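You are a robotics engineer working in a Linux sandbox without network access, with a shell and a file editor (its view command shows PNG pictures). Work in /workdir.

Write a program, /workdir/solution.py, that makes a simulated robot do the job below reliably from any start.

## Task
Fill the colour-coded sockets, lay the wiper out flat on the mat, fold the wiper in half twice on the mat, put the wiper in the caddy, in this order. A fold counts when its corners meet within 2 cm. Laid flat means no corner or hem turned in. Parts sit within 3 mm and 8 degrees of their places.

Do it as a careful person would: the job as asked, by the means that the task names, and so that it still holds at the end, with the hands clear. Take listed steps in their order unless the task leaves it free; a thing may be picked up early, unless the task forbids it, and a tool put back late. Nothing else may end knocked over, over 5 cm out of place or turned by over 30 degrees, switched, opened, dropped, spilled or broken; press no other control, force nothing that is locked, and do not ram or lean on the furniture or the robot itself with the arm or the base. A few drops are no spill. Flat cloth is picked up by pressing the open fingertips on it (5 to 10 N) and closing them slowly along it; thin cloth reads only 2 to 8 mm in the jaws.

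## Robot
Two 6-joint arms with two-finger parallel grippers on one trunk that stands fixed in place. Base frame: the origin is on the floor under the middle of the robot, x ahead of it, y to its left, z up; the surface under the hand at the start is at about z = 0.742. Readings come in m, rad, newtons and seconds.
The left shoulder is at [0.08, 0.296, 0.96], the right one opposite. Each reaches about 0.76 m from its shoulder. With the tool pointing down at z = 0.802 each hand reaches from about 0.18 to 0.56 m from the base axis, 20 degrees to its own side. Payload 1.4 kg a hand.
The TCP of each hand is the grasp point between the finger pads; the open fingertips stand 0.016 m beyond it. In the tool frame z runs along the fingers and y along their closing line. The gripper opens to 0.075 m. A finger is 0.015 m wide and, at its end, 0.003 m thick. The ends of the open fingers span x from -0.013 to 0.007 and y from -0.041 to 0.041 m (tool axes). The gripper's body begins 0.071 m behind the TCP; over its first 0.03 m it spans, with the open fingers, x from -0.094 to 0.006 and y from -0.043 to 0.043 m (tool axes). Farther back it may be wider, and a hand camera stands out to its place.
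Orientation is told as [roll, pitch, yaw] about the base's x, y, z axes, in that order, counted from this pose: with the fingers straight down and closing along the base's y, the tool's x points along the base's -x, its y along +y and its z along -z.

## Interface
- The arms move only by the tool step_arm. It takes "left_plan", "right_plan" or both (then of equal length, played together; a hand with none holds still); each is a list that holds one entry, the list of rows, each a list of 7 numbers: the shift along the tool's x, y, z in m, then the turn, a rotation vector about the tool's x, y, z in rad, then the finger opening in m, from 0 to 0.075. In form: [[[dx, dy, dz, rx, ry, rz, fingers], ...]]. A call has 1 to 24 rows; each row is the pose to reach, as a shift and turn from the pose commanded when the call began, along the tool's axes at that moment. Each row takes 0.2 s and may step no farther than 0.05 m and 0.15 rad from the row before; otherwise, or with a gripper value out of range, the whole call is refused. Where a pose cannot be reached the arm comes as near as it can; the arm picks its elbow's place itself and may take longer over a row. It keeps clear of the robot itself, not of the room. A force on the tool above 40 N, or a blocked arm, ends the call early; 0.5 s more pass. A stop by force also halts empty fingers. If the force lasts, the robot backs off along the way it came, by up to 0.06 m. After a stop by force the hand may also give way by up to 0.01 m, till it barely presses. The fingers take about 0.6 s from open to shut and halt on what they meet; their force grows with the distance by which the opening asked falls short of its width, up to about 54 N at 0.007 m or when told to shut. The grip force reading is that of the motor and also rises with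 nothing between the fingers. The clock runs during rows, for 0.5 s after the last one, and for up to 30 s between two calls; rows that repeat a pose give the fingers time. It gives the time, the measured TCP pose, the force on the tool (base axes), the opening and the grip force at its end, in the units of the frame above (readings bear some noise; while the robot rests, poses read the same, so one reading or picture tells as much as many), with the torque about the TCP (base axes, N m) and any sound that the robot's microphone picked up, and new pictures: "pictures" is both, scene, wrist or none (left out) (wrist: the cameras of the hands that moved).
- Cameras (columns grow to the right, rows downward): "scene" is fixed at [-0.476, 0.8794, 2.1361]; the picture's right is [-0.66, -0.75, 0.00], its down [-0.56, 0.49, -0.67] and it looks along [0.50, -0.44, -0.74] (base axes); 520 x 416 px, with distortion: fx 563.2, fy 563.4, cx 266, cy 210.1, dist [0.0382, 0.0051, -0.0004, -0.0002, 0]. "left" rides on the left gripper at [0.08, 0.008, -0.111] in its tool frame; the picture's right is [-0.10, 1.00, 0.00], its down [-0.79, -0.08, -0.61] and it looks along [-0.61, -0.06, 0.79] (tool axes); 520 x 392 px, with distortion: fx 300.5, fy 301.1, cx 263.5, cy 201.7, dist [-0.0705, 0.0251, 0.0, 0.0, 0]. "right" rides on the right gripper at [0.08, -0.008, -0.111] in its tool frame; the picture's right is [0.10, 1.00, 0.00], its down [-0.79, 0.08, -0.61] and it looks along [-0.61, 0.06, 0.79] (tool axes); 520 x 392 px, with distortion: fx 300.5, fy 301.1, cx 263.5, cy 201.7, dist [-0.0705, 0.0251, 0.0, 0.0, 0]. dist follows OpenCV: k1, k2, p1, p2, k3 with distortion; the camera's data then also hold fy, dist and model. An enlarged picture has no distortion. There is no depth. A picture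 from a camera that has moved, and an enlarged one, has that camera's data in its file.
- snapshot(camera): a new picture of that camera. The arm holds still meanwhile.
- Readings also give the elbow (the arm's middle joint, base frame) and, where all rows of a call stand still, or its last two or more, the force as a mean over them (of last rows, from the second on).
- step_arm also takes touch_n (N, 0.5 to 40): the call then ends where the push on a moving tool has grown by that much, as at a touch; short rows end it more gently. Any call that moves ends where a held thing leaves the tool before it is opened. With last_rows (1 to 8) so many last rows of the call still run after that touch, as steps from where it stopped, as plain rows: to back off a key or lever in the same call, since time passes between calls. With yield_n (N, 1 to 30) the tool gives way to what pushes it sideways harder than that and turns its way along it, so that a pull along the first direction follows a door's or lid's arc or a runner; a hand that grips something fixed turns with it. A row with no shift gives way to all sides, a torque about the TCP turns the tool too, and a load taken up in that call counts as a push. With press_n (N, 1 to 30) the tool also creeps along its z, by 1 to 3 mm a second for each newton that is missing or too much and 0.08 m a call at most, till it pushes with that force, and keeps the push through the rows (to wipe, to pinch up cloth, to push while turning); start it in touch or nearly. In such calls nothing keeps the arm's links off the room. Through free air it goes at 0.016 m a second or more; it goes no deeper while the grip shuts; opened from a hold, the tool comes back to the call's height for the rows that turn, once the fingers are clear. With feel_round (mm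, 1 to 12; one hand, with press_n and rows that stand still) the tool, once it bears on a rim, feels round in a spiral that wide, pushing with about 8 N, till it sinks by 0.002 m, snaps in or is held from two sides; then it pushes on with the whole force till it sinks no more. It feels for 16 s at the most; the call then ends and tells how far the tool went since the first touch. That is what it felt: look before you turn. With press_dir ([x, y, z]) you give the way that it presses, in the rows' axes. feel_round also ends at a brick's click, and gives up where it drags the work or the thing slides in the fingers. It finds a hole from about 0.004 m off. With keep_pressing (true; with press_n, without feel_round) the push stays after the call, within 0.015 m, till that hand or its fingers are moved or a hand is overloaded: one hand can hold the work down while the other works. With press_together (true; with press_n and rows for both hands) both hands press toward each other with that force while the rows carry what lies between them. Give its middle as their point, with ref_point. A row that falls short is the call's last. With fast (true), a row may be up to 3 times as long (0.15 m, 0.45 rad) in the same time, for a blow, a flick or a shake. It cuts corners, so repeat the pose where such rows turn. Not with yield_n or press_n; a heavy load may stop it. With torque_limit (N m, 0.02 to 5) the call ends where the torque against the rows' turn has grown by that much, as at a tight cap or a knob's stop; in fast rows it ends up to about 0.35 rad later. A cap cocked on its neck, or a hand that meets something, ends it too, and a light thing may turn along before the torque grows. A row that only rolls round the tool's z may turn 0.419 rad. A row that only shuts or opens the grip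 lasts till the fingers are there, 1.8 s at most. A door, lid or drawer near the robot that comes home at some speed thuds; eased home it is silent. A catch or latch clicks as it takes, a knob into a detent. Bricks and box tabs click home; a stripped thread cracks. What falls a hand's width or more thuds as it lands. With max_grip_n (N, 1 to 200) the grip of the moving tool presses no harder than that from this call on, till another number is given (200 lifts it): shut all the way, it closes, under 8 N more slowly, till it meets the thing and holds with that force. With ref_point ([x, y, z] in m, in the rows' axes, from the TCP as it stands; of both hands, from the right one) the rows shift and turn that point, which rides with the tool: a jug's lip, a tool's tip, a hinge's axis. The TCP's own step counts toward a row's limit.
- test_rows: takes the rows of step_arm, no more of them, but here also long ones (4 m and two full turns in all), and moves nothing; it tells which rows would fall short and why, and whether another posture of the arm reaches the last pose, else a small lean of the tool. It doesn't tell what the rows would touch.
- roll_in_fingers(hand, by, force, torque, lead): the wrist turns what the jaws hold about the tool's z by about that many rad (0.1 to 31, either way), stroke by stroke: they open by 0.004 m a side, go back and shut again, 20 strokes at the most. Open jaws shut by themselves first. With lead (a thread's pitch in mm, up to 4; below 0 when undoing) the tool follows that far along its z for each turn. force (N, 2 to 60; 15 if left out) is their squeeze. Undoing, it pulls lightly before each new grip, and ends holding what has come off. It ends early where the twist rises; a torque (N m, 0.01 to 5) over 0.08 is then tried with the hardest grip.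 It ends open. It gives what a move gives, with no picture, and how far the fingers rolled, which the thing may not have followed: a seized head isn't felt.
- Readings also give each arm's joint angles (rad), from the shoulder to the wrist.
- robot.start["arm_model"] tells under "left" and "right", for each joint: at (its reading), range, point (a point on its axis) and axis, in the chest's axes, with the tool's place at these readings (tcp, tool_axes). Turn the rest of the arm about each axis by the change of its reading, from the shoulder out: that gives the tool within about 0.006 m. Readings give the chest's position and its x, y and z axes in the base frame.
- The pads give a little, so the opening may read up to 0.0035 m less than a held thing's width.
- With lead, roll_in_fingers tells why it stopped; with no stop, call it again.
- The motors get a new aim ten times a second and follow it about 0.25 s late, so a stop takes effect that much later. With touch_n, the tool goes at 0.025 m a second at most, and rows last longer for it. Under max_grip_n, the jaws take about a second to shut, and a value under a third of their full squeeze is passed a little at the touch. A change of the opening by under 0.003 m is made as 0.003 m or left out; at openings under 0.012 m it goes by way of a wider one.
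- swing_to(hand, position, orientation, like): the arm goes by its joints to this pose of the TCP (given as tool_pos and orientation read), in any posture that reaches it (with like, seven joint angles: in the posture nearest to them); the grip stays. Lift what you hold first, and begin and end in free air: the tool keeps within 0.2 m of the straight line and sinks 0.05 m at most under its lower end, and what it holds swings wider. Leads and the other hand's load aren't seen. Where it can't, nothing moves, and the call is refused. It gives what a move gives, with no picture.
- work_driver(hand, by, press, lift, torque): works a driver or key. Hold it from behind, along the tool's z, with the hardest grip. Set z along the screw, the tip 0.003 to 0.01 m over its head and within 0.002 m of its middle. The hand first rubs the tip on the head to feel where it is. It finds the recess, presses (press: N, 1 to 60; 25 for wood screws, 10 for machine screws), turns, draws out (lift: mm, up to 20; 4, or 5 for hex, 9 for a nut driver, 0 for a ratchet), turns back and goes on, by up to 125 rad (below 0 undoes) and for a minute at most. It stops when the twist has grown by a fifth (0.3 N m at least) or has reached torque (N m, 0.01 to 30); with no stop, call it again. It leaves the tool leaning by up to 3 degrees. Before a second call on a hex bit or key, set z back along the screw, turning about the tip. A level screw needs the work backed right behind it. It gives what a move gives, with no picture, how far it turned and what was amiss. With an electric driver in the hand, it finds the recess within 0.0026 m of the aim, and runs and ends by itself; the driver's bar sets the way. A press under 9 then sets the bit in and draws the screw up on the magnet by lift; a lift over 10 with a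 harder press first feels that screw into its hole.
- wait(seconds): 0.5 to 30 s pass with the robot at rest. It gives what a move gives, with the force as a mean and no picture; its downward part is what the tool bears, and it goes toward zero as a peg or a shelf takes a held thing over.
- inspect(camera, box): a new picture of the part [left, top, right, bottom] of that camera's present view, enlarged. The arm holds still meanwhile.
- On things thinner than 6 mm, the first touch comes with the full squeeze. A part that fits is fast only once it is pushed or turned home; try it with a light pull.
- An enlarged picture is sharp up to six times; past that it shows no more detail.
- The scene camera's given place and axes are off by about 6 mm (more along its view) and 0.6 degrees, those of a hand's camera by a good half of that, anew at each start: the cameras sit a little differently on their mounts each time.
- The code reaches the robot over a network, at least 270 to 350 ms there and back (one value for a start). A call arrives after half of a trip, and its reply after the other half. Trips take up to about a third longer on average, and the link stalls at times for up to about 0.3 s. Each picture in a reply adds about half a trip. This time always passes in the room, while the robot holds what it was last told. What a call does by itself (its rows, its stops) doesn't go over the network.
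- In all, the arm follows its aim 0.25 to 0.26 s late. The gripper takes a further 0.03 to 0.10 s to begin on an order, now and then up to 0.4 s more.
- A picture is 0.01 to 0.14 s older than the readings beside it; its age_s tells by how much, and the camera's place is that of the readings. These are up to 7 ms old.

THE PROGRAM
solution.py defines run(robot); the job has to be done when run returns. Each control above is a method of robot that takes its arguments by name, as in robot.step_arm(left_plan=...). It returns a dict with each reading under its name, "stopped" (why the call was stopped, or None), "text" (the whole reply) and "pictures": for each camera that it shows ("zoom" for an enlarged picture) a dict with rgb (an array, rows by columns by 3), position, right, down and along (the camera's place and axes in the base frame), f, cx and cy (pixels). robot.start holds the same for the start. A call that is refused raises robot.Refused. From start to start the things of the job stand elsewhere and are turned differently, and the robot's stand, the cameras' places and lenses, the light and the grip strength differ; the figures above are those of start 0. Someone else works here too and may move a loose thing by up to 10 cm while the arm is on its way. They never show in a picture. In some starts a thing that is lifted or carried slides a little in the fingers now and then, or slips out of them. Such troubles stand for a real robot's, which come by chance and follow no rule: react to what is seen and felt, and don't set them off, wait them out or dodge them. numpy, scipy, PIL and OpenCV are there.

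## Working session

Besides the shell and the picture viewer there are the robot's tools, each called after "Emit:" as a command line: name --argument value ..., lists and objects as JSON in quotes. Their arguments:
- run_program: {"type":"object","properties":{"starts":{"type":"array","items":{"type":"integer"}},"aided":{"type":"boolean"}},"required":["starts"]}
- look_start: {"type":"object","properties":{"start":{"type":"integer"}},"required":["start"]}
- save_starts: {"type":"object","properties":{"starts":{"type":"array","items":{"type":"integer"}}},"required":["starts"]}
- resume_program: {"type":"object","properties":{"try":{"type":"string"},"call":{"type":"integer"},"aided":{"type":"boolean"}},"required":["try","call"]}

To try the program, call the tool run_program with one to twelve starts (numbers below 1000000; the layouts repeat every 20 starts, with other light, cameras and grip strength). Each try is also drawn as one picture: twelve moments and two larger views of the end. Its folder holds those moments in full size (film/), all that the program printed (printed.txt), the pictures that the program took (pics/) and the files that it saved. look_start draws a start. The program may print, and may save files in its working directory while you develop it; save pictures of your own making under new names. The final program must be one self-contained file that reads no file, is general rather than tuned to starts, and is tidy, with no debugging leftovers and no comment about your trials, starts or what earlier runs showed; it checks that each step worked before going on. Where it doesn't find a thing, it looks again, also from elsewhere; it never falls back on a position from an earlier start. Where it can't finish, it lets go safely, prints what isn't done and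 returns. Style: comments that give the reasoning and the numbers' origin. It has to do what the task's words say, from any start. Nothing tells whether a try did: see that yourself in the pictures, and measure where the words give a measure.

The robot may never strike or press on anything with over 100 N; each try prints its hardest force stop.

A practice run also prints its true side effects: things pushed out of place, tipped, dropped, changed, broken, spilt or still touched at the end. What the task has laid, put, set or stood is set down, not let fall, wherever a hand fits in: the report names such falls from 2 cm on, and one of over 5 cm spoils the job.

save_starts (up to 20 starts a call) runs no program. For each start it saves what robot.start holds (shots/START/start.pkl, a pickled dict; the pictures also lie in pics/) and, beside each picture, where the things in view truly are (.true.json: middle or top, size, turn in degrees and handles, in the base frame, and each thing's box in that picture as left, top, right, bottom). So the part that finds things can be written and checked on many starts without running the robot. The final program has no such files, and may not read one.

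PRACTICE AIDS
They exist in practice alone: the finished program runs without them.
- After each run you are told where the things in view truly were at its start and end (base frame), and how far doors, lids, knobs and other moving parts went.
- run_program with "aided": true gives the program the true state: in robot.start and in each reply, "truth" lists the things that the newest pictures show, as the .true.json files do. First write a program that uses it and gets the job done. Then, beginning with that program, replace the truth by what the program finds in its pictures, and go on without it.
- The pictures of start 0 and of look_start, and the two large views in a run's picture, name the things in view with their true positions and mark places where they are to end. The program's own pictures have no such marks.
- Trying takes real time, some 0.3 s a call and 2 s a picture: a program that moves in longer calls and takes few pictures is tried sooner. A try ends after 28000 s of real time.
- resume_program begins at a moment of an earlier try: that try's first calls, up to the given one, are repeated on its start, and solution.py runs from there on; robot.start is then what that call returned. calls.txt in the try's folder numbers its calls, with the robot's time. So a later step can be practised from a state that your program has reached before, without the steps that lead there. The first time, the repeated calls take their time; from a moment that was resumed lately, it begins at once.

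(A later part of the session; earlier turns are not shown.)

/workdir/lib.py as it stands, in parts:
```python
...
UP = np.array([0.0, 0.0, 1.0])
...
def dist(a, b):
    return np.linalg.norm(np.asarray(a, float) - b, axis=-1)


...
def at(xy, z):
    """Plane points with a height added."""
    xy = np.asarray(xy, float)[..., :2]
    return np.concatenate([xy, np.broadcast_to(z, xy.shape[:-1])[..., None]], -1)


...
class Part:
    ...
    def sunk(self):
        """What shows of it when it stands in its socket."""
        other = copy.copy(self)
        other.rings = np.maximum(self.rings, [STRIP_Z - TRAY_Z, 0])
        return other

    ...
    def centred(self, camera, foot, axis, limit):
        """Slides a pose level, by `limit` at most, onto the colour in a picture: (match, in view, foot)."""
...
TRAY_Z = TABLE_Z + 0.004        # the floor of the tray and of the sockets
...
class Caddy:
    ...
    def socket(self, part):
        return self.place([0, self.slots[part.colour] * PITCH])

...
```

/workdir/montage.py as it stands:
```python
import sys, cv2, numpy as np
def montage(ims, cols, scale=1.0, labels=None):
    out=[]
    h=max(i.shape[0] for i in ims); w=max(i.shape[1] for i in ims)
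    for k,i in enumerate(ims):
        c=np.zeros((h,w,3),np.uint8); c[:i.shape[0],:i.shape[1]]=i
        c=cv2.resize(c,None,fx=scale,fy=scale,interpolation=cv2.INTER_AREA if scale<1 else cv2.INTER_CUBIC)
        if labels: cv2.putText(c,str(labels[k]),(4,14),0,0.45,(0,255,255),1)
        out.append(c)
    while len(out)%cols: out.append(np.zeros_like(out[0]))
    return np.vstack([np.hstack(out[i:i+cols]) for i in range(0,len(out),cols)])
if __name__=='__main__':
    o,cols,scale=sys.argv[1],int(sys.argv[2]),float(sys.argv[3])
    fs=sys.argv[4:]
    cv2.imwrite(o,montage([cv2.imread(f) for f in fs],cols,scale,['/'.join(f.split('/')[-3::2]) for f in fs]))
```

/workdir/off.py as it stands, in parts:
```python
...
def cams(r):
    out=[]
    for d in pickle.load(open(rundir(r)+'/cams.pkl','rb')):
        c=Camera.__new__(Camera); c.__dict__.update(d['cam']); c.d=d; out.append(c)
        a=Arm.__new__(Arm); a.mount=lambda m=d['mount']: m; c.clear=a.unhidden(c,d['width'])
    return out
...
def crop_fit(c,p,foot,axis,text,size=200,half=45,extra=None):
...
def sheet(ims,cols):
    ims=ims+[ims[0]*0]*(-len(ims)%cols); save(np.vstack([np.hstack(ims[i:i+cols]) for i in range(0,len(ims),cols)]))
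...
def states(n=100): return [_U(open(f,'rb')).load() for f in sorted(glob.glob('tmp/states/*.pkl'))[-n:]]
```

```bash
cd /workdir && cat ecloth.py e5.py e6.py off.py show.py two.py
```

```text
def ground(R,z=MAT_Z):
    return z+0.001+0.007*abs(R[2,0])
def reach(arm,xy,yaw,z=MAT_Z,least=0.0):
    for t in np.arange(least,0.66,0.05):
        if arm.ease(at(xy,z),tool(yaw,t))>0.03 and arm.ease(at(xy,z+0.05),tool(yaw,t))>0.02: return tool(yaw,t)
    raise Unfinished(f'no reach {arm.name} {xy} {yaw}')
def pinch(rig,goals,g0=0.03,force=7,n=8,z=MAT_Z):
    rig.fly({a:(at(xy,0.79),R,g0) for a,(xy,R) in goals.items()})
    rig.fly({a:(at(xy,ground(R,z)+0.008),R,g0) for a,(xy,R) in goals.items()},pace=0.015)
    P={}
    for a,(xy,R) in goals.items():
        p=at(xy+0.7*(xy-a.pose[0][:2]),ground(R,z))
        P[a]=[(p,R,g0,force*s) for s in (0,0.3,0.6,1,1)]+[(p,R,g,force) for g in np.linspace(g0,0,n+1)[1:]]+[(p,R,0,force)]*4+[(p,R,0,force*s) for s in (0.5,0)]
    print('pinch',rig.follow(P),[(np.round((a.pose[0]-at(xy,MAT_Z))*1000,1),a.width) for a,(xy,R) in goals.items()])
def snaps(rig):
    for a in rig.arms: rig.look(a)
def slerp(R0,R1,s): return R0@turn(s*rotvec(R0.T@R1))
def pinch2(rig,goals,g0=0.03,force=7,n=8,z=MAT_Z):
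    """goals: arm -> (xy of the middle at the start, R, shift while closing)"""
    rig.fly({a:(at(xy,0.79),R,g0) for a,(xy,R,d) in goals.items()})
    rig.fly({a:(at(xy,ground(R,z)+0.01),R,g0) for a,(xy,R,d) in goals.items()},pace=0.015)
    P={}
    for a,(xy,R,d) in goals.items():
        p=at(xy+0.7*(xy-a.pose[0][:2]),ground(R,z)); d=at(d,0)
        P[a]=[(p,R,g0,force*s) for s in (0,0.3,0.6,1,1)]+[(p+s*d,R,g0*(1-s),force) for s in np.linspace(0,1,n+1)[1:]]+[(p+d,R,0,force)]*4+[(p+d,R,0,force*s) for s in (0.5,0)]
    print('pinch',rig.follow(P),[(np.round((a.pose[0]-at(xy+d,MAT_Z))*1000).tolist(),a.width) for a,(xy,R,d) in goals.items()])
def pinch3(rig,goals,g0=0.04,force=7,n=10,z=MAT_Z):
    rig.fly({a:(at(xy,0.79),R,g0) for a,(xy,R) in goals.items()})
    rig.fly({a:(at(xy,ground(R,z)+0.01),R,g0) for a,(xy,R) in goals.items()},pace=0.015)
    P={}
    for a,(xy,R) in goals.items():
        p=at(xy+0.7*(xy-a.pose[0][:2]),ground(R,z))
        P[a]=[(p,R,g0,force*s) for s in (0,0.3,0.6,1,1)]+[(p,R,g0*(1-s),force) for s in np.linspace(0,1,n+1)[1:]]+[(p,R,0,force)]*3+[(p,R,0,force*s) for s in (0.5,0)]
    print('pinch',rig.follow(P),[(np.round((a.pose[0]-at(xy,MAT_Z))*1000).tolist(),a.width) for a,(xy,R) in goals.items()])
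def arc(p0,p1,R0,R1,peak,zend,n=20):
    L=dist(p0,p1)/2; P=[]
    for s in np.linspace(0,1,n+1)[1:]:
        k=(1-np.cos(np.pi*s))/2
        h=L*peak*(0.5*np.sin(np.pi*s)+0.5*(1-abs(2*k-1)))
        P.append((at(p0+k*(p1-p0),MAT_Z+0.005+zend*s+h),slerp(R0,R1,k),0))
    return P
def view(rig,a,xy,z=0.93,yaw=0.5):
    rig.fly({a:(at(xy,z),tool(yaw),OPEN)}); c=rig.look(a); park(rig,a); return c
def laypath(p0,d,L,R,zend=0.006,extra=0.03,n=16):
    """from hanging at p0 (xy) along d"""
    P=[]
    for s in np.linspace(0,1,n+1)[1:]:
        P.append((at(p0+d*s*(L+extra),MAT_Z+zend+(L+0.012-zend)*(1-s)),R,0))
    return P
def slide(rig,arm,a,yaw0,b,yaw1,F=3,gap=OPEN,tilt=None):
    R0=reach(arm,a,yaw0) if tilt is None else tool(yaw0,tilt); R1=reach(arm,b,yaw1) if tilt is None else tool(yaw1,tilt)
    rig.fly({arm:(at(a,0.79),R0,gap)}); rig.fly({arm:(at(a,ground(R0)+0.01),R0,gap)},pace=0.015)
    P=[(at(a,ground(R0)),R0,gap,F*s) for s in (0,0.5,1,1)]
    n=int(max(dist(a,b)/0.015,abs(yaw1-yaw0)/0.08))+1
    for s in np.linspace(0,1,n+1)[1:]:
        R=slerp(R0,R1,s); P.append((at(a+s*(b-a),ground(R)),R,gap,F))
    P+=[P[-1]]*2
    print('slide',rig.follow({arm:P}),np.round((arm.pose[0]-at(b,MAT_Z))*1000),arm.force)
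    rig.fly({arm:(at(b,0.79),R1,gap)},pace=0.015)
def outline(rig):
    peek(rig); t=rig.robot.truth['wiper']; C=np.array(t['corners'])[:,:2]+offset(rig); c=C.mean(0)
    return np.array([C[np.argmax((C-c)@d)] for d in ((-1,1),(-1,-1),(1,-1),(1,1))])
def pinch4(rig,goals,g0=0.04,force=7,n=10,z=MAT_Z):
    rig.fly({a:(at(xy,0.79),R,g0) for a,(xy,R) in goals.items()})
    rig.fly({a:(at(xy,ground(R,z)+0.01),R,g0) for a,(xy,R) in goals.items()},pace=0.015)
    P={}
    for a,(xy,R) in goals.items():
        p=at(xy+0.7*(xy-a.pose[0][:2]),ground(R,z))
        P[a]=[(p,R,g0,force*s) for s in (0,0.3,0.6,1,1)]+[(p,R,g0*(1-s),force) for s in np.linspace(0,1,n+1)[1:]]+[(p,R,0,force)]*3+[(p,R,0,force*s) for s in (0.5,0)]
    rig.follow({a:p[:5] for a,p in P.items()}); print('press',[(np.round((a.pose[0]-at(xy,MAT_Z))*1000).tolist(),a.force.tolist()) for a,(xy,R) in goals.items()])
    print('pinch',rig.follow({a:p[5:] for a,p in P.items()}),[(np.round((a.pose[0]-at(xy,MAT_Z))*1000).tolist(),a.width) for a,(xy,R) in goals.items()])
def experiment(tap):
    rig=begin(tap); r,l=rig.right,rig.left
    v=variant()
    W=peek(rig); g0=0.04
    G={}
    if v==0:
        for a,far,near in ((l,W[3],W[0]),(r,W[2],W[1])):
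            xy=(far+near)/2+np.array([0,-a.side])*0.025; G[a]=(xy,tool(-np.pi/2*a.side,0.35))
    else:
        G[r]=(W.mean(0),tool(np.pi/2,0.1))
    pinch3(rig,G,g0); tell(rig,'pinched')
    L=0.169-g0/2
    rig.fly({a:(at(xy,MAT_Z+L+0.012),R,0) for a,(xy,R) in G.items()},pace=0.012)
    rig.fly({a:(at(xy+[0.08,0],MAT_Z+L+0.012),R,0) for a,(xy,R) in G.items()},pace=0.012,hold=3); tell(rig,'up')
    P={a:laypath(xy+[0.08,0],np.array([-1,0]),L,R) for a,(xy,R) in G.items()}
    print(rig.follow(P)); tell(rig,'down'); snaps(rig)
    rig.grip({a:0.04 for a in G},rows=4); snaps(rig)
    rig.fly({a:(p[-1][0]+[0,0,0.06],p[-1][1],None) for a,p in P.items()},pace=0.015)
    park(rig,l,r); tell(rig,'folded')
    view(rig,r,rig.mat+[-0.1,0])
    checkpoint(rig,'fold1')
def experiment(tap):
    rig=begin(tap); r,l=rig.right,rig.left
    v=variant()
    g0,F,tilt,i0,i1=0.072,11,0.5,0.02,0.025
    roll,zend,drag=[(0,0.010,0.05),(0.6,0.010,0.05)][v]
    C=outline(rig); a,b=(C[0]+C[3])/2,(C[1]+C[2])/2; n=unit(a-b); u=-across(n)
    G={l:(a-n*i0,tool(angle_of(-n),tilt)),r:(b+n*i1,tool(angle_of(n),tilt))}; d=-u; pre=-0.09*d
    pinch4(rig,G,g0,F,14); D=outline(rig)
    print('   in NL NR FR FL',np.round((D-C)@u*[1,1,-1,-1]*1000),'side',np.round((D-C)@n*1000))
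    L=0.145-g0/2
    rig.fly({a:(at(xy,MAT_Z+L+0.02),R,0) for a,(xy,R) in G.items()},pace=0.012)
    rig.fly({a:(at(xy+pre,MAT_Z+L+0.02),R,0) for a,(xy,R) in G.items()},pace=0.012,hold=3); tell(rig,'up')
    ax=np.cross(UP,at(d,0)); P={}
    for a,(xy,R) in G.items():
        P[a]=[(at(xy+pre+d*s*(L+0.01),MAT_Z+zend+(L+0.02-zend)*(1-s)),turn(ax*roll*s)@R,0) for s in np.linspace(0,1,15)[1:]]
        p,R1,_=P[a][-1]; P[a]+=[(p+at(d,0)*drag*s,R1,0) for s in np.linspace(0,1,7)[1:]]
    print(rig.follow(P)); tell(rig,'down'); snaps(rig)
    Q={}
    for a in G:
        p,R1,_=P[a][-1]; y=R1[:,1]*np.sign(R1[:2,1]@d)
        Q[a]=[(p+y*g/2,R1,g) for g in np.linspace(0.01,0.05,5)]
        p=Q[a][-1][0]; Q[a]+=[(p+at(d*0.03*s,0.03*s),R1,0.05) for s in np.linspace(0,1,5)[1:]]+[(p+at(d*0.03,0.06),R1,0.05)]
    rig.follow({a:q[:5] for a,q in Q.items()}); snaps(rig); rig.follow({a:q[5:] for a,q in Q.items()})
    park(rig,l,r); tell(rig,'folded')
    view(rig,r,rig.mat+[-0.1,0],0.88)
    checkpoint(rig,'fold2')
import pickle,glob,sys
from lib import *
np.set_printoptions(linewidth=200, suppress=True, precision=4)
def rundir(r): return sorted(glob.glob('runs/*'))[-1] if r=='last' else (r if r.startswith('runs') else glob.glob('runs/'+r+'*')[0])
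def cams(r):
    out=[]
    for d in pickle.load(open(rundir(r)+'/cams.pkl','rb')):
        c=Camera.__new__(Camera); c.__dict__.update(d['cam']); c.d=d; out.append(c)
        a=Arm.__new__(Arm); a.mount=lambda m=d['mount']: m; c.clear=a.unhidden(c,d['width'])
    return out
def save(img,name='tmp/a.png'): cv2.imwrite(name,np.ascontiguousarray(np.clip(img,0,255).astype(np.uint8)[...,::-1]) if img.ndim==3 else np.clip(img,0,255).astype(np.uint8))
def start(s): return pickle.load(open(f'shots/{s}/start.pkl','rb'))
def off(c): return c.d['mat']-np.array(c.d['truth']['mat_top']['top'][:2])
def txy(c,name): return np.array(c.d['truth'][name]['centre'][:2])+off(c)
NAMES=['wax stick','red gauge','green gauge','tip brush','oil dropper']
def crop_fit(c,p,foot,axis,text,size=200,half=45,extra=None):
    u,v=c.pixel(foot+axis*p.height/2); k=size/(2*half)
    M=np.array([[k,0,size/2-k*u],[0,k,size/2-k*v]]); im=cv2.warpAffine(c.rgb,M,(size,size),flags=cv2.INTER_CUBIC)
    if hasattr(c,'colours'):
        m=cv2.warpAffine(c.colours[p.colour].astype(np.uint8)*255,M,(size,size))>127; im[m^ndimage.binary_erosion(m)]=(0,255,255)
    W=p.wire(c,foot,axis)[0]
    if extra is not None: W=np.r_[W,extra]
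    for q in c.pixel(W)@M[:,:2].T+M[:,2]: cv2.circle(im,(int(round(q[0])),int(round(q[1]))),0,(255,0,255),-1)
    cv2.putText(im,text,(2,12),0,0.42,(0,0,0),1); return im
def sheet(ims,cols):
    ims=ims+[ims[0]*0]*(-len(ims)%cols); save(np.vstack([np.hstack(ims[i:i+cols]) for i in range(0,len(ims),cols)]))
import lib,io
class _U(pickle.Unpickler):
    def find_class(s,m,n): return getattr(lib,n) if n in('Rig','Arm','Camera','Part','Caddy','Kitting','Wiper','Folding','Job') and hasattr(lib,n) else super().find_class(m,n)
def states(n=100): return [_U(open(f,'rb')).load() for f in sorted(glob.glob('tmp/states/*.pkl'))[-n:]]
import sys,glob,cv2,os
from montage import montage
run=sorted(glob.glob('runs/*'))[-1] if sys.argv[1]=='last' else glob.glob('runs/'+sys.argv[1]+'*')[0]
pat=sys.argv[2]; cols=int(sys.argv[3]); sc=float(sys.argv[4])
fs=sorted(f for p in pat.split(',') for f in glob.glob(f'{run}/pics/{p}.png'))
if len(sys.argv)>5: fs=eval('fs['+sys.argv[5]+']')
print(run,len(fs))
cv2.imwrite('tmp/a.png',montage([cv2.imread(f) for f in fs],cols,sc,[os.path.basename(f) for f in fs]))
import sys,glob,cv2
from montage import montage
n,pat,cols,sc=int(sys.argv[1]),sys.argv[2],int(sys.argv[3]),float(sys.argv[4]); fs=[]
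for r in sorted(glob.glob('runs/*'))[-n:]:
    f=sorted(x for p in pat.split(',') for x in glob.glob(f'{r}/pics/{p}.png'))
    fs+=eval('f['+sys.argv[5]+']') if len(sys.argv)>5 else f
cv2.imwrite('tmp/a.png',montage([cv2.imread(f) for f in fs],cols,sc,[f.split('/')[1]+' '+f.split('/')[-1][:-4] for f in fs]))
```

View /workdir/start0/pics/000_scene.png

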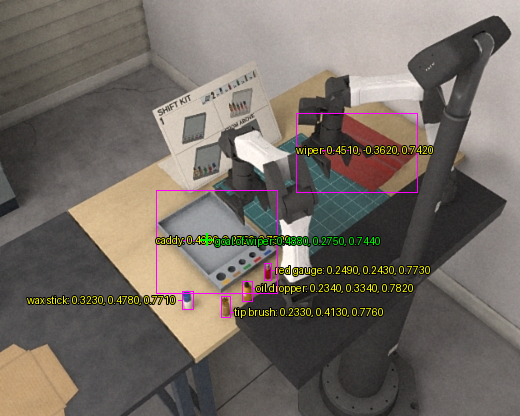

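```bash
cd /workdir && ls runs/037_start13/pics | head -80 | tr '\n' ' '; cat runs/037_start13/printed.txt | head -20; python3 show.py 037_start13 '*_zoom,*_left' 4 0.6 '18:30'
```

```text
000_left.json 000_left.png 000_right.json 000_right.png 000_scene.json 000_scene.png 002_scene.json 002_scene.png 004_right.json 004_right.png 007_right.json 007_right.png 009_right.json 009_right.png 010_zoom.json 010_zoom.png 013_right.json 013_right.png 014_zoom.json 014_zoom.png 016_right.json 016_right.png 017_zoom.json 017_zoom.png 020_right.json 020_right.png 021_zoom.json 021_zoom.png 025_left.json 025_left.png 028_left.json 028_left.png 030_left.json 030_left.png 031_zoom.json 031_zoom.png 034_left.json 034_left.png 035_zoom.json 035_zoom.png 038_left.json 038_left.png 039_zoom.json 039_zoom.png 041_left.json 041_left.png 042_zoom.json 042_zoom.png 047_left.json 047_left.png 050_left.json 050_left.png 052_left.json 052_left.png 056_zoom.json 056_zoom.png 064_zoom.json 064_zoom.png 068_zoom.json 068_zoom.png 076_left.json 076_left.png 094_zoom.json 094_zoom.png 099_left.json 099_left.png 101_left.json 101_left.png 103_left.json 103_left.png 123_zoom.json 123_zoom.png 128_left.json 128_left.png 130_left.json 130_left.png 132_left.json 132_left.png 149_zoom.json 149_zoom.png CP cal 37 t 52
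wax 0.83 1 [((np.float64(0.98), [0.0, 0.1, 0.3, -0.2]), [-0.0, -0.2], [-0.8, 0.4], np.float64(7.0))] True
trying again: the red gauge is no longer where it was
trying again: the red gauge is no longer where it was
trying again: the red gauge is no longer where it was
trying again: the red gauge is no longer where it was
trying again: the red gauge is no longer where it was
trying again: the red gauge is no longer where it was
trying again: the red gauge is no longer where it was
trying again: the red gauge is no longer where it was
trying again: the red gauge is no longer where it was
trying again: the red gauge is no longer where it was
trying again: the red gauge is no longer where it was
trying again: the red gauge is no longer where it was
trying again: the red gauge is no longer where it was
trying again: the red gauge is no longer where it was
trying again: the red gauge is no longer where it was
Traceback (most recent call last):
  File "solution.py", line 1400, in run
    try: experiment(tap)
runs/037_start13 12
```

View /workdir/tmp/a.png

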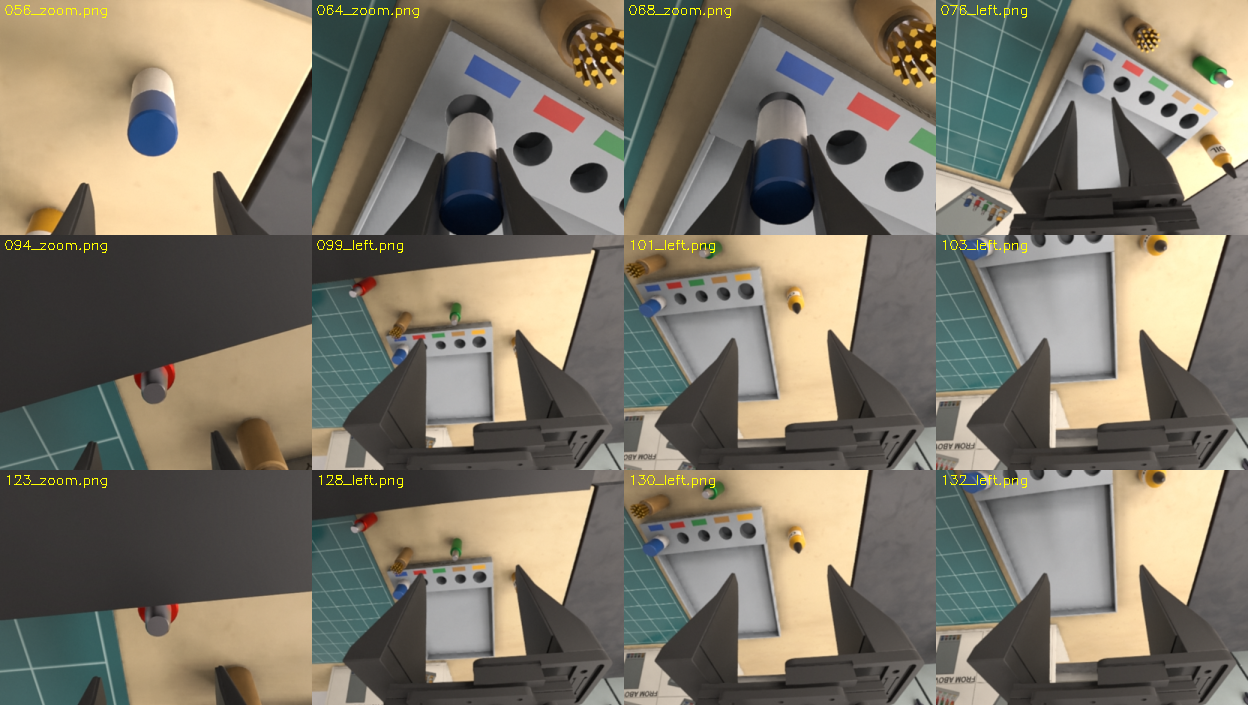

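```bash
cd /workdir && python3 - <<'E'
import pickle,numpy as np
L=pickle.load(open('runs/037_start13/log.pkl','rb'))
for i,(n,k,o) in enumerate(L[:100]):
    if n=='test_rows': print(i,np.round(k['left_plan'][0],2).tolist(),o['text'][:400].replace('\n',' | '))
E
python3 - <<'E'
import json,glob,numpy as np
for s in range(20):
    d={}
    for f in glob.glob(f'/workdir/shots/{s}/pics/*.true.json'):
        j=json.load(open(f)); j=j if isinstance(j,list) else j.get('things',j)
        for t in j: d[t['name']+('_top' if 'top' in t else '')]=t
    print(s,[ (n[:3],np.round(d[n]['centre'][:2],2).tolist()) for n in ['wax stick','red gauge','green gauge','tip brush','oil dropper'] if n in d], 'mat',d['mat_top']['top'][:2] if 'mat_top' in d else None)
E
```

```text
44 [[0.15, 0.14, 0.08, -0.02, -0.02, -0.4, 0.08], [0.16, 0.15, 0.16, -0.02, -0.02, -0.4, 0.08]] every row is in reach
63 [[0.13, 0.06, 0.0, -0.01, -0.0, -0.6, 0.03], [0.13, 0.07, 0.08, -0.01, -0.0, -0.6, 0.03]] left hand would fall short: row 2 (row 2: the arm would meet the robot's body; short by 0.057 m and 0.0 rad; no clear posture reaches the last pose from here)
64 [[0.13, 0.06, 0.0, -0.01, 0.02, 1.6, 0.03], [0.13, 0.07, 0.08, -0.01, 0.02, 1.6, 0.03]] left hand would fall short: row 2 (row 2: the arm would meet the robot's body; short by 0.067 m and 0.0 rad; no clear posture reaches the last pose from here)
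65 [[0.13, 0.06, 0.0, -0.01, 0.02, 1.8, 0.03], [0.14, 0.07, 0.09, -0.01, 0.02, 1.8, 0.03]] left hand would fall short: row 2 (row 2: the arm would meet the robot's body; short by 0.073 m and 0.0 rad; no clear posture reaches the last pose from here)
66 [[0.13, 0.06, 0.0, -0.0, 0.02, 2.0, 0.03], [0.14, 0.07, 0.09, -0.0, 0.02, 2.0, 0.03]] left hand would fall short: row 2 (row 2: the arm would meet the robot's body; short by 0.078 m and 0.0 rad; no clear posture reaches the last pose from here)
67 [[0.13, 0.07, 0.0, -0.0, 0.02, 2.2, 0.03], [0.14, 0.07, 0.09, -0.0, 0.03, 2.2, 0.03]] left hand would fall short: row 2 (row 2: the arm would meet the robot's body; short by 0.076 m and 0.0 rad; no clear posture reaches the last pose from here)
68 [[0.13, 0.07, 0.0, 0.0, 0.03, 2.4, 0.03], [0.14, 0.07, 0.09, 0.0, 0.03, 2.4, 0.03]] left hand would fall short: row 2 (row 2: the arm would meet the robot's body; short by 0.081 m and 0.0 rad; no clear posture reaches the last pose from here)
69 [[0.13, 0.06, 0.0, -0.01, -0.0, -0.4, 0.03], [0.13, 0.07, 0.08, -0.01, -0.0, -0.4, 0.03]] left hand would fall short: row 2 (row 2: the arm would meet the robot's body; short by 0.06 m and 0.0 rad; no clear posture reaches the last pose from here)
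70 [[0.13, 0.06, 0.0, -0.01, 0.01, 1.4, 0.03], [0.13, 0.07, 0.08, -0.01, 0.01, 1.4, 0.03]] left hand would fall short: row 2 (row 2: the arm would meet the robot's body; short by 0.059 m and 0.0 rad; no clear posture reaches the last pose from here)
71 [[0.13, 0.06, 0.0, -0.01, -0.0, -0.2, 0.03], [0.13, 0.07, 0.08, -0.01, -0.0, -0.2, 0.03]] left hand would fall short: row 2 (row 2: the arm would meet the robot's body; short by 0.056 m and 0.0 rad; no clear posture reaches the last pose from here)
72 [[0.13, 0.06, 0.0, -0.01, 0.01, 1.2, 0.03], [0.13, 0.07, 0.08, -0.01, 0.01, 1.2, 0.03]] left hand would fall short: row 2 (row 2: the arm would meet the robot's body; short by 0.05 m and 0.0 rad; no clear posture reaches the last pose from here)
73 [[0.13, 0.06, 0.0, -0.01, -0.0, 0.0, 0.03], [0.13, 0.07, 0.08, -0.01, -0.0, 0.0, 0.03]] left hand would fall short: row 2 (row 2: the arm would meet the robot's body; short by 0.047 m and 0.0 rad; no clear posture reaches the last pose from here)
74 [[0.13, 0.06, 0.0, -0.01, 0.01, 1.0, 0.03], [0.13, 0.07, 0.08, -0.01, 0.01, 1.0, 0.03]] left hand would fall short: row 2 (row 2: the arm would meet the robot's body; short by 0.039 m and 0.0 rad; no clear posture reaches the last pose from here; it does with the tool turned by [-0.105, 0.244, -0.017] rad about the base axes)
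75 [[0.13, 0.06, 0.0, -0.01, 0.0, 0.2, 0.03], [0.13, 0.07, 0.08, -0.01, 0.0, 0.2, 0.03]] left hand would fall short: row 2 (row 2: the arm would meet the robot's body; short by 0.034 m and 0.0 rad; no clear posture reaches the last pose from here; it does with the tool turned by [-0.105, 0.244, -0.017] rad about the base axes)
76 [[0.13, 0.06, 0.0, -0.01, 0.01, 0.8, 0.03], [0.13, 0.07, 0.08, -0.01, 0.01, 0.8, 0.03]] every row is in reach
87 [[0.21, -0.17, 0.09, -0.01, 0.04, -1.2, 0.08], [0.22, -0.17, 0.17, -0.01, 0.04, -1.2, 0.08]] left hand would fall short: row 1, 2 (row 1: the arm would meet the robot's body; short by 0.019 m and 0.07 rad; no clear posture reaches the last pose from here)
88 [[0.21, -0.17, 0.09, 0.03, 0.03, 1.0, 0.08], [0.22, -0.17, 0.17, 0.03, 0.03, 1.0, 0.08]] left hand would fall short: row 1, 2 (row 1: the arm would meet the robot's body; short by 0.016 m and 0.052 rad; no clear posture reaches the last pose from here)
89 [[0.21, -0.17, 0.09, 0.03, 0.03, 1.2, 0.08], [0.22, -0.17, 0.17, 0.04, 0.03, 1.2, 0.08]] left hand would fall short: row 1, 2 (row 1: the arm would meet the robot's body; short by 0.021 m and 0.087 rad; no clear posture reaches the last pose from here)
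90 [[0.21, -0.17, 0.09, 0.04, 0.03, 1.4, 0.08], [0.22, -0.17, 0.17, 0.04, 0.03, 1.4, 0.08]] left hand would fall short: row 1, 2 (row 1: the arm would meet the robot's body; short by 0.024 m and 0.122 rad; no clear posture reaches the last pose from here)
91 [[0.21, -0.17, 0.09, 0.04, 0.03, 1.6, 0.08], [0.22, -0.17, 0.17, 0.04, 0.03, 1.6, 0.08]] left hand would fall short: row 1, 2 (row 1: the arm would meet the robot's body; short by 0.024 m and 0.14 rad; no clear posture reaches the last pose from here)
92 [[0.21, -0.17, 0.09, 0.05, 0.03, 1.8, 0.08], [0.22, -0.17, 0.17, 0.05, 0.03, 1.8, 0.08]] left hand would fall short: row 1, 2 (row 1: the arm would meet the robot's body; short by 0.025 m and 0.157 rad; no clear posture reaches the last pose from here)
93 [[0.21, -0.17, 0.09, -0.01, 0.04, -1.0, 0.08], [0.22, -0.17, 0.17, -0.01, 0.04, -1.0, 0.08]] left hand would fall short: row 1, 2 (row 1: the arm would meet the robot's body; short by 0.013 m and 0.052 rad; no clear posture reaches the last pose from here)
94 [[0.21, -0.17, 0.09, 0.03, 0.03, 0.8, 0.08], [0.22, -0.17, 0.17, 0.03, 0.04, 0.8, 0.08]] left hand would fall short: row 1, 2 (row 1: the arm would meet the robot's body; short by 0.007 m and 0.017 rad; no clear posture reaches the last pose from here)
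95 [[0.21, -0.17, 0.09, -0.0, 0.04, -0.8, 0.08], [0.22, -0.17, 0.17, -0.0, 0.04, -0.8, 0.08]] left hand would fall short: row 1, 2 (row 1: the arm would meet the robot's body; short by 0.006 m and 0.017 rad; no clear posture reaches the last pose from here)
96 [[0.21, -0.17, 0.09, 0.02, 0.03, 0.6, 0.08], [0.22, -0.17, 0.17, 0.02, 0.04, 0.6, 0.08]] left hand would fall short: row 2 (row 2: the arm would meet the robot's body; short by 0.077 m and 0.0 rad; no clear posture reaches the last pose from here)
97 [[0.21, -0.17, 0.09, 0.0, 0.04, -0.6, 0.08], [0.22, -0.17, 0.17, 0.0, 0.04, -0.6, 0.08]] left hand would fall short: row 2 (row 2: the arm would meet the robot's body; short by 0.079 m and 0.0 rad; no clear posture reaches the last pose from here)
98 [[0.21, -0.17, 0.09, 0.02, 0.03, 0.4, 0.08], [0.22, -0.17, 0.17, 0.02, 0.04, 0.4, 0.08]] left hand would fall short: row 2 (row 2: the arm would meet the robot's body; short by 0.051 m and 0.0 rad; no clear posture reaches the last pose from here)
99 [[0.21, -0.17, 0.09, 0.01, 0.04, -0.4, 0.08], [0.22, -0.17, 0.17, 0.0, 0.04, -0.4, 0.08]] left hand would fall short: row 2 (row 2: the arm would meet the robot's body; short by 0.055 m and 0.0 rad; no clear posture reaches the last pose from here)
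0 [('wax', [0.32, 0.48]), ('red', [0.25, 0.24]), ('gre', [0.22, 0.18]), ('tip', [0.23, 0.41]), ('oil', [0.23, 0.33])] mat [0.42, -0.07]
1 [('wax', [0.36, 0.36]), ('red', [0.34, 0.14]), ('gre', [0.32, 0.19]), ('tip', [0.33, 0.24]), ('oil', [0.46, 0.4])] mat [0.52, -0.12]
2 [('wax', [0.32, 0.5]), ('red', [0.44, 0.48]), ('gre', [0.49, 0.57]), ('tip', [0.32, 0.36]), ('oil', [0.32, 0.27])] mat [0.52, -0.02]
3 [('wax', [0.38, 0.38]), ('red', [0.31, 0.18]), ('gre', [0.31, 0.13]), ('tip', [0.35, 0.19]), ('oil', [0.4, 0.45])] mat [0.52, -0.12]
4 [('wax', [0.32, 0.42]), ('red', [0.31, 0.16]), ('gre', [0.35, 0.3]), ('tip', [0.42, 0.38]), ('oil', [0.35, 0.22])] mat [0.52, -0.12]
5 [('wax', [0.34, 0.13]), ('red', [0.43, 0.4]), ('gre', [0.36, 0.22]), ('tip', [0.36, 0.28]), ('oil', [0.35, 0.38])] mat [0.52, -0.12]
6 [('wax', [0.31, 0.37]), ('red', [0.21, 0.25]), ('gre', [0.22, 0.44]), ('tip', [0.24, 0.3]), ('oil', [0.24, 0.16])] mat [0.42, -0.12]
7 [('wax', [0.29, 0.11]), ('red', [0.31, 0.25]), ('gre', [0.31, 0.37]), ('tip', [0.29, 0.16]), ('oil', [0.28, 0.32])] mat [0.47, -0.12]
8 [('wax', [0.34, 0.29]), ('red', [0.32, 0.37]), ('gre', [0.43, 0.42]), ('tip', [0.33, 0.15]), ('oil', [0.35, 0.43])] mat [0.52, -0.12]
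9 [('wax', [0.34, 0.4]), ('red', [0.28, 0.13]), ('gre', [0.28, 0.28]), ('tip', [0.28, 0.18]), ('oil', [0.26, 0.41])] mat [0.47, -0.12]
10 [('wax', [0.32, 0.39]), ('red', [0.32, 0.19]), ('gre', [0.36, 0.35]), ('tip', [0.38, 0.43]), ('oil', [0.35, 0.28])] mat [0.52, -0.12]
11 [('wax', [0.46, 0.44]), ('red', [0.38, 0.48]), ('gre', [0.28, 0.35]), ('tip', [0.3, 0.29]), ('oil', [0.3, 0.46])] mat [0.47, -0.07]
12 [('wax', [0.3, 0.31]), ('red', [0.25, 0.38]), ('gre', [0.32, 0.45]), ('tip', [0.31, 0.38]), ('oil', [0.37, 0.43])] mat [0.47, -0.07]
13 [('wax', [0.24, 0.43]), ('red', [0.19, 0.12]), ('gre', [0.26, 0.27]), ('tip', [0.27, 0.16]), ('oil', [0.35, 0.39])] mat [0.42, -0.12]
14 [('wax', [0.29, 0.28]), ('red', [0.28, 0.24]), ('gre', [0.26, 0.55]), ('tip', [0.3, 0.34]), ('oil', [0.46, 0.54])] mat [0.47, -0.02]
15 [('wax', [0.26, 0.3]), ('red', [0.3, 0.19]), ('gre', [0.31, 0.3]), ('tip', [0.33, 0.43]), ('oil', [0.4, 0.43])] mat [0.47, -0.07]
16 [('wax', [0.4, 0.42]), ('red', [0.32, 0.49]), ('gre', [0.35, 0.29]), ('tip', [0.34, 0.21]), ('oil', [0.36, 0.35])] mat [0.52, -0.07]
17 [('wax', [0.25, 0.41]), ('red', [0.49, 0.45]), ('gre', [0.29, 0.37]), ('tip', [0.41, 0.5]), ('oil', [0.29, 0.19])] mat [0.47, -0.07]
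18 [('wax', [0.37, 0.41]), ('red', [0.46, 0.57]), ('gre', [0.44, 0.53]), ('tip', [0.41, 0.24]), ('oil', [0.52, 0.49])] mat [0.57, -0.02]
19 [('wax', [0.23, 0.45]), ('red', [0.25, 0.38]), ('gre', [0.3, 0.44]), ('tip', [0.24, 0.19]), ('oil', [0.26, 0.28])] mat [0.42, -0.07]
```

```bash
cd /workdir && cat > t12.py <<'E'
from off import *
C=cams('037_start0'); K=[s for s in states(12) if s[4]=='parts'][-1][0].kit
ims=[]
for c in C:
    if c.d['zoom'] or c.d['arm']!='left' or c.d['n']<45 or c.d['width']>0.05: continue
    d=[dist(c.d['pose'][0][:2],K.caddy.socket(p)) for p in K.parts]; p=K.parts[int(np.argmin(d))]
    foot=at(K.caddy.socket(p),TRAY_Z)
    m,iv,f=p.sunk().centred(c,foot,UP,0.005); o=p.centred(c,foot+0.02*UP,UP,0.005)[0]
    print(c.d['n'],p.name,m,iv,o); ims.append(crop_fit(c,p.sunk(),f,UP,p.name,size=250))
sheet(ims,5)
E
python3 t12.py
```

```text
61 wax stick 0.6429683445770628 1.0 0.5488431876606684
78 red gauge 0.8110344827586207 1.0 0.4881703470031546
98 green gauge 0.7914951989026063 1.0 0.49036918138041735
114 tip brush 0.32581967213114754 1.0 0.36332882273342354
140 oil dropper 0.48702101359703337 1.0 0.315764254911356
```

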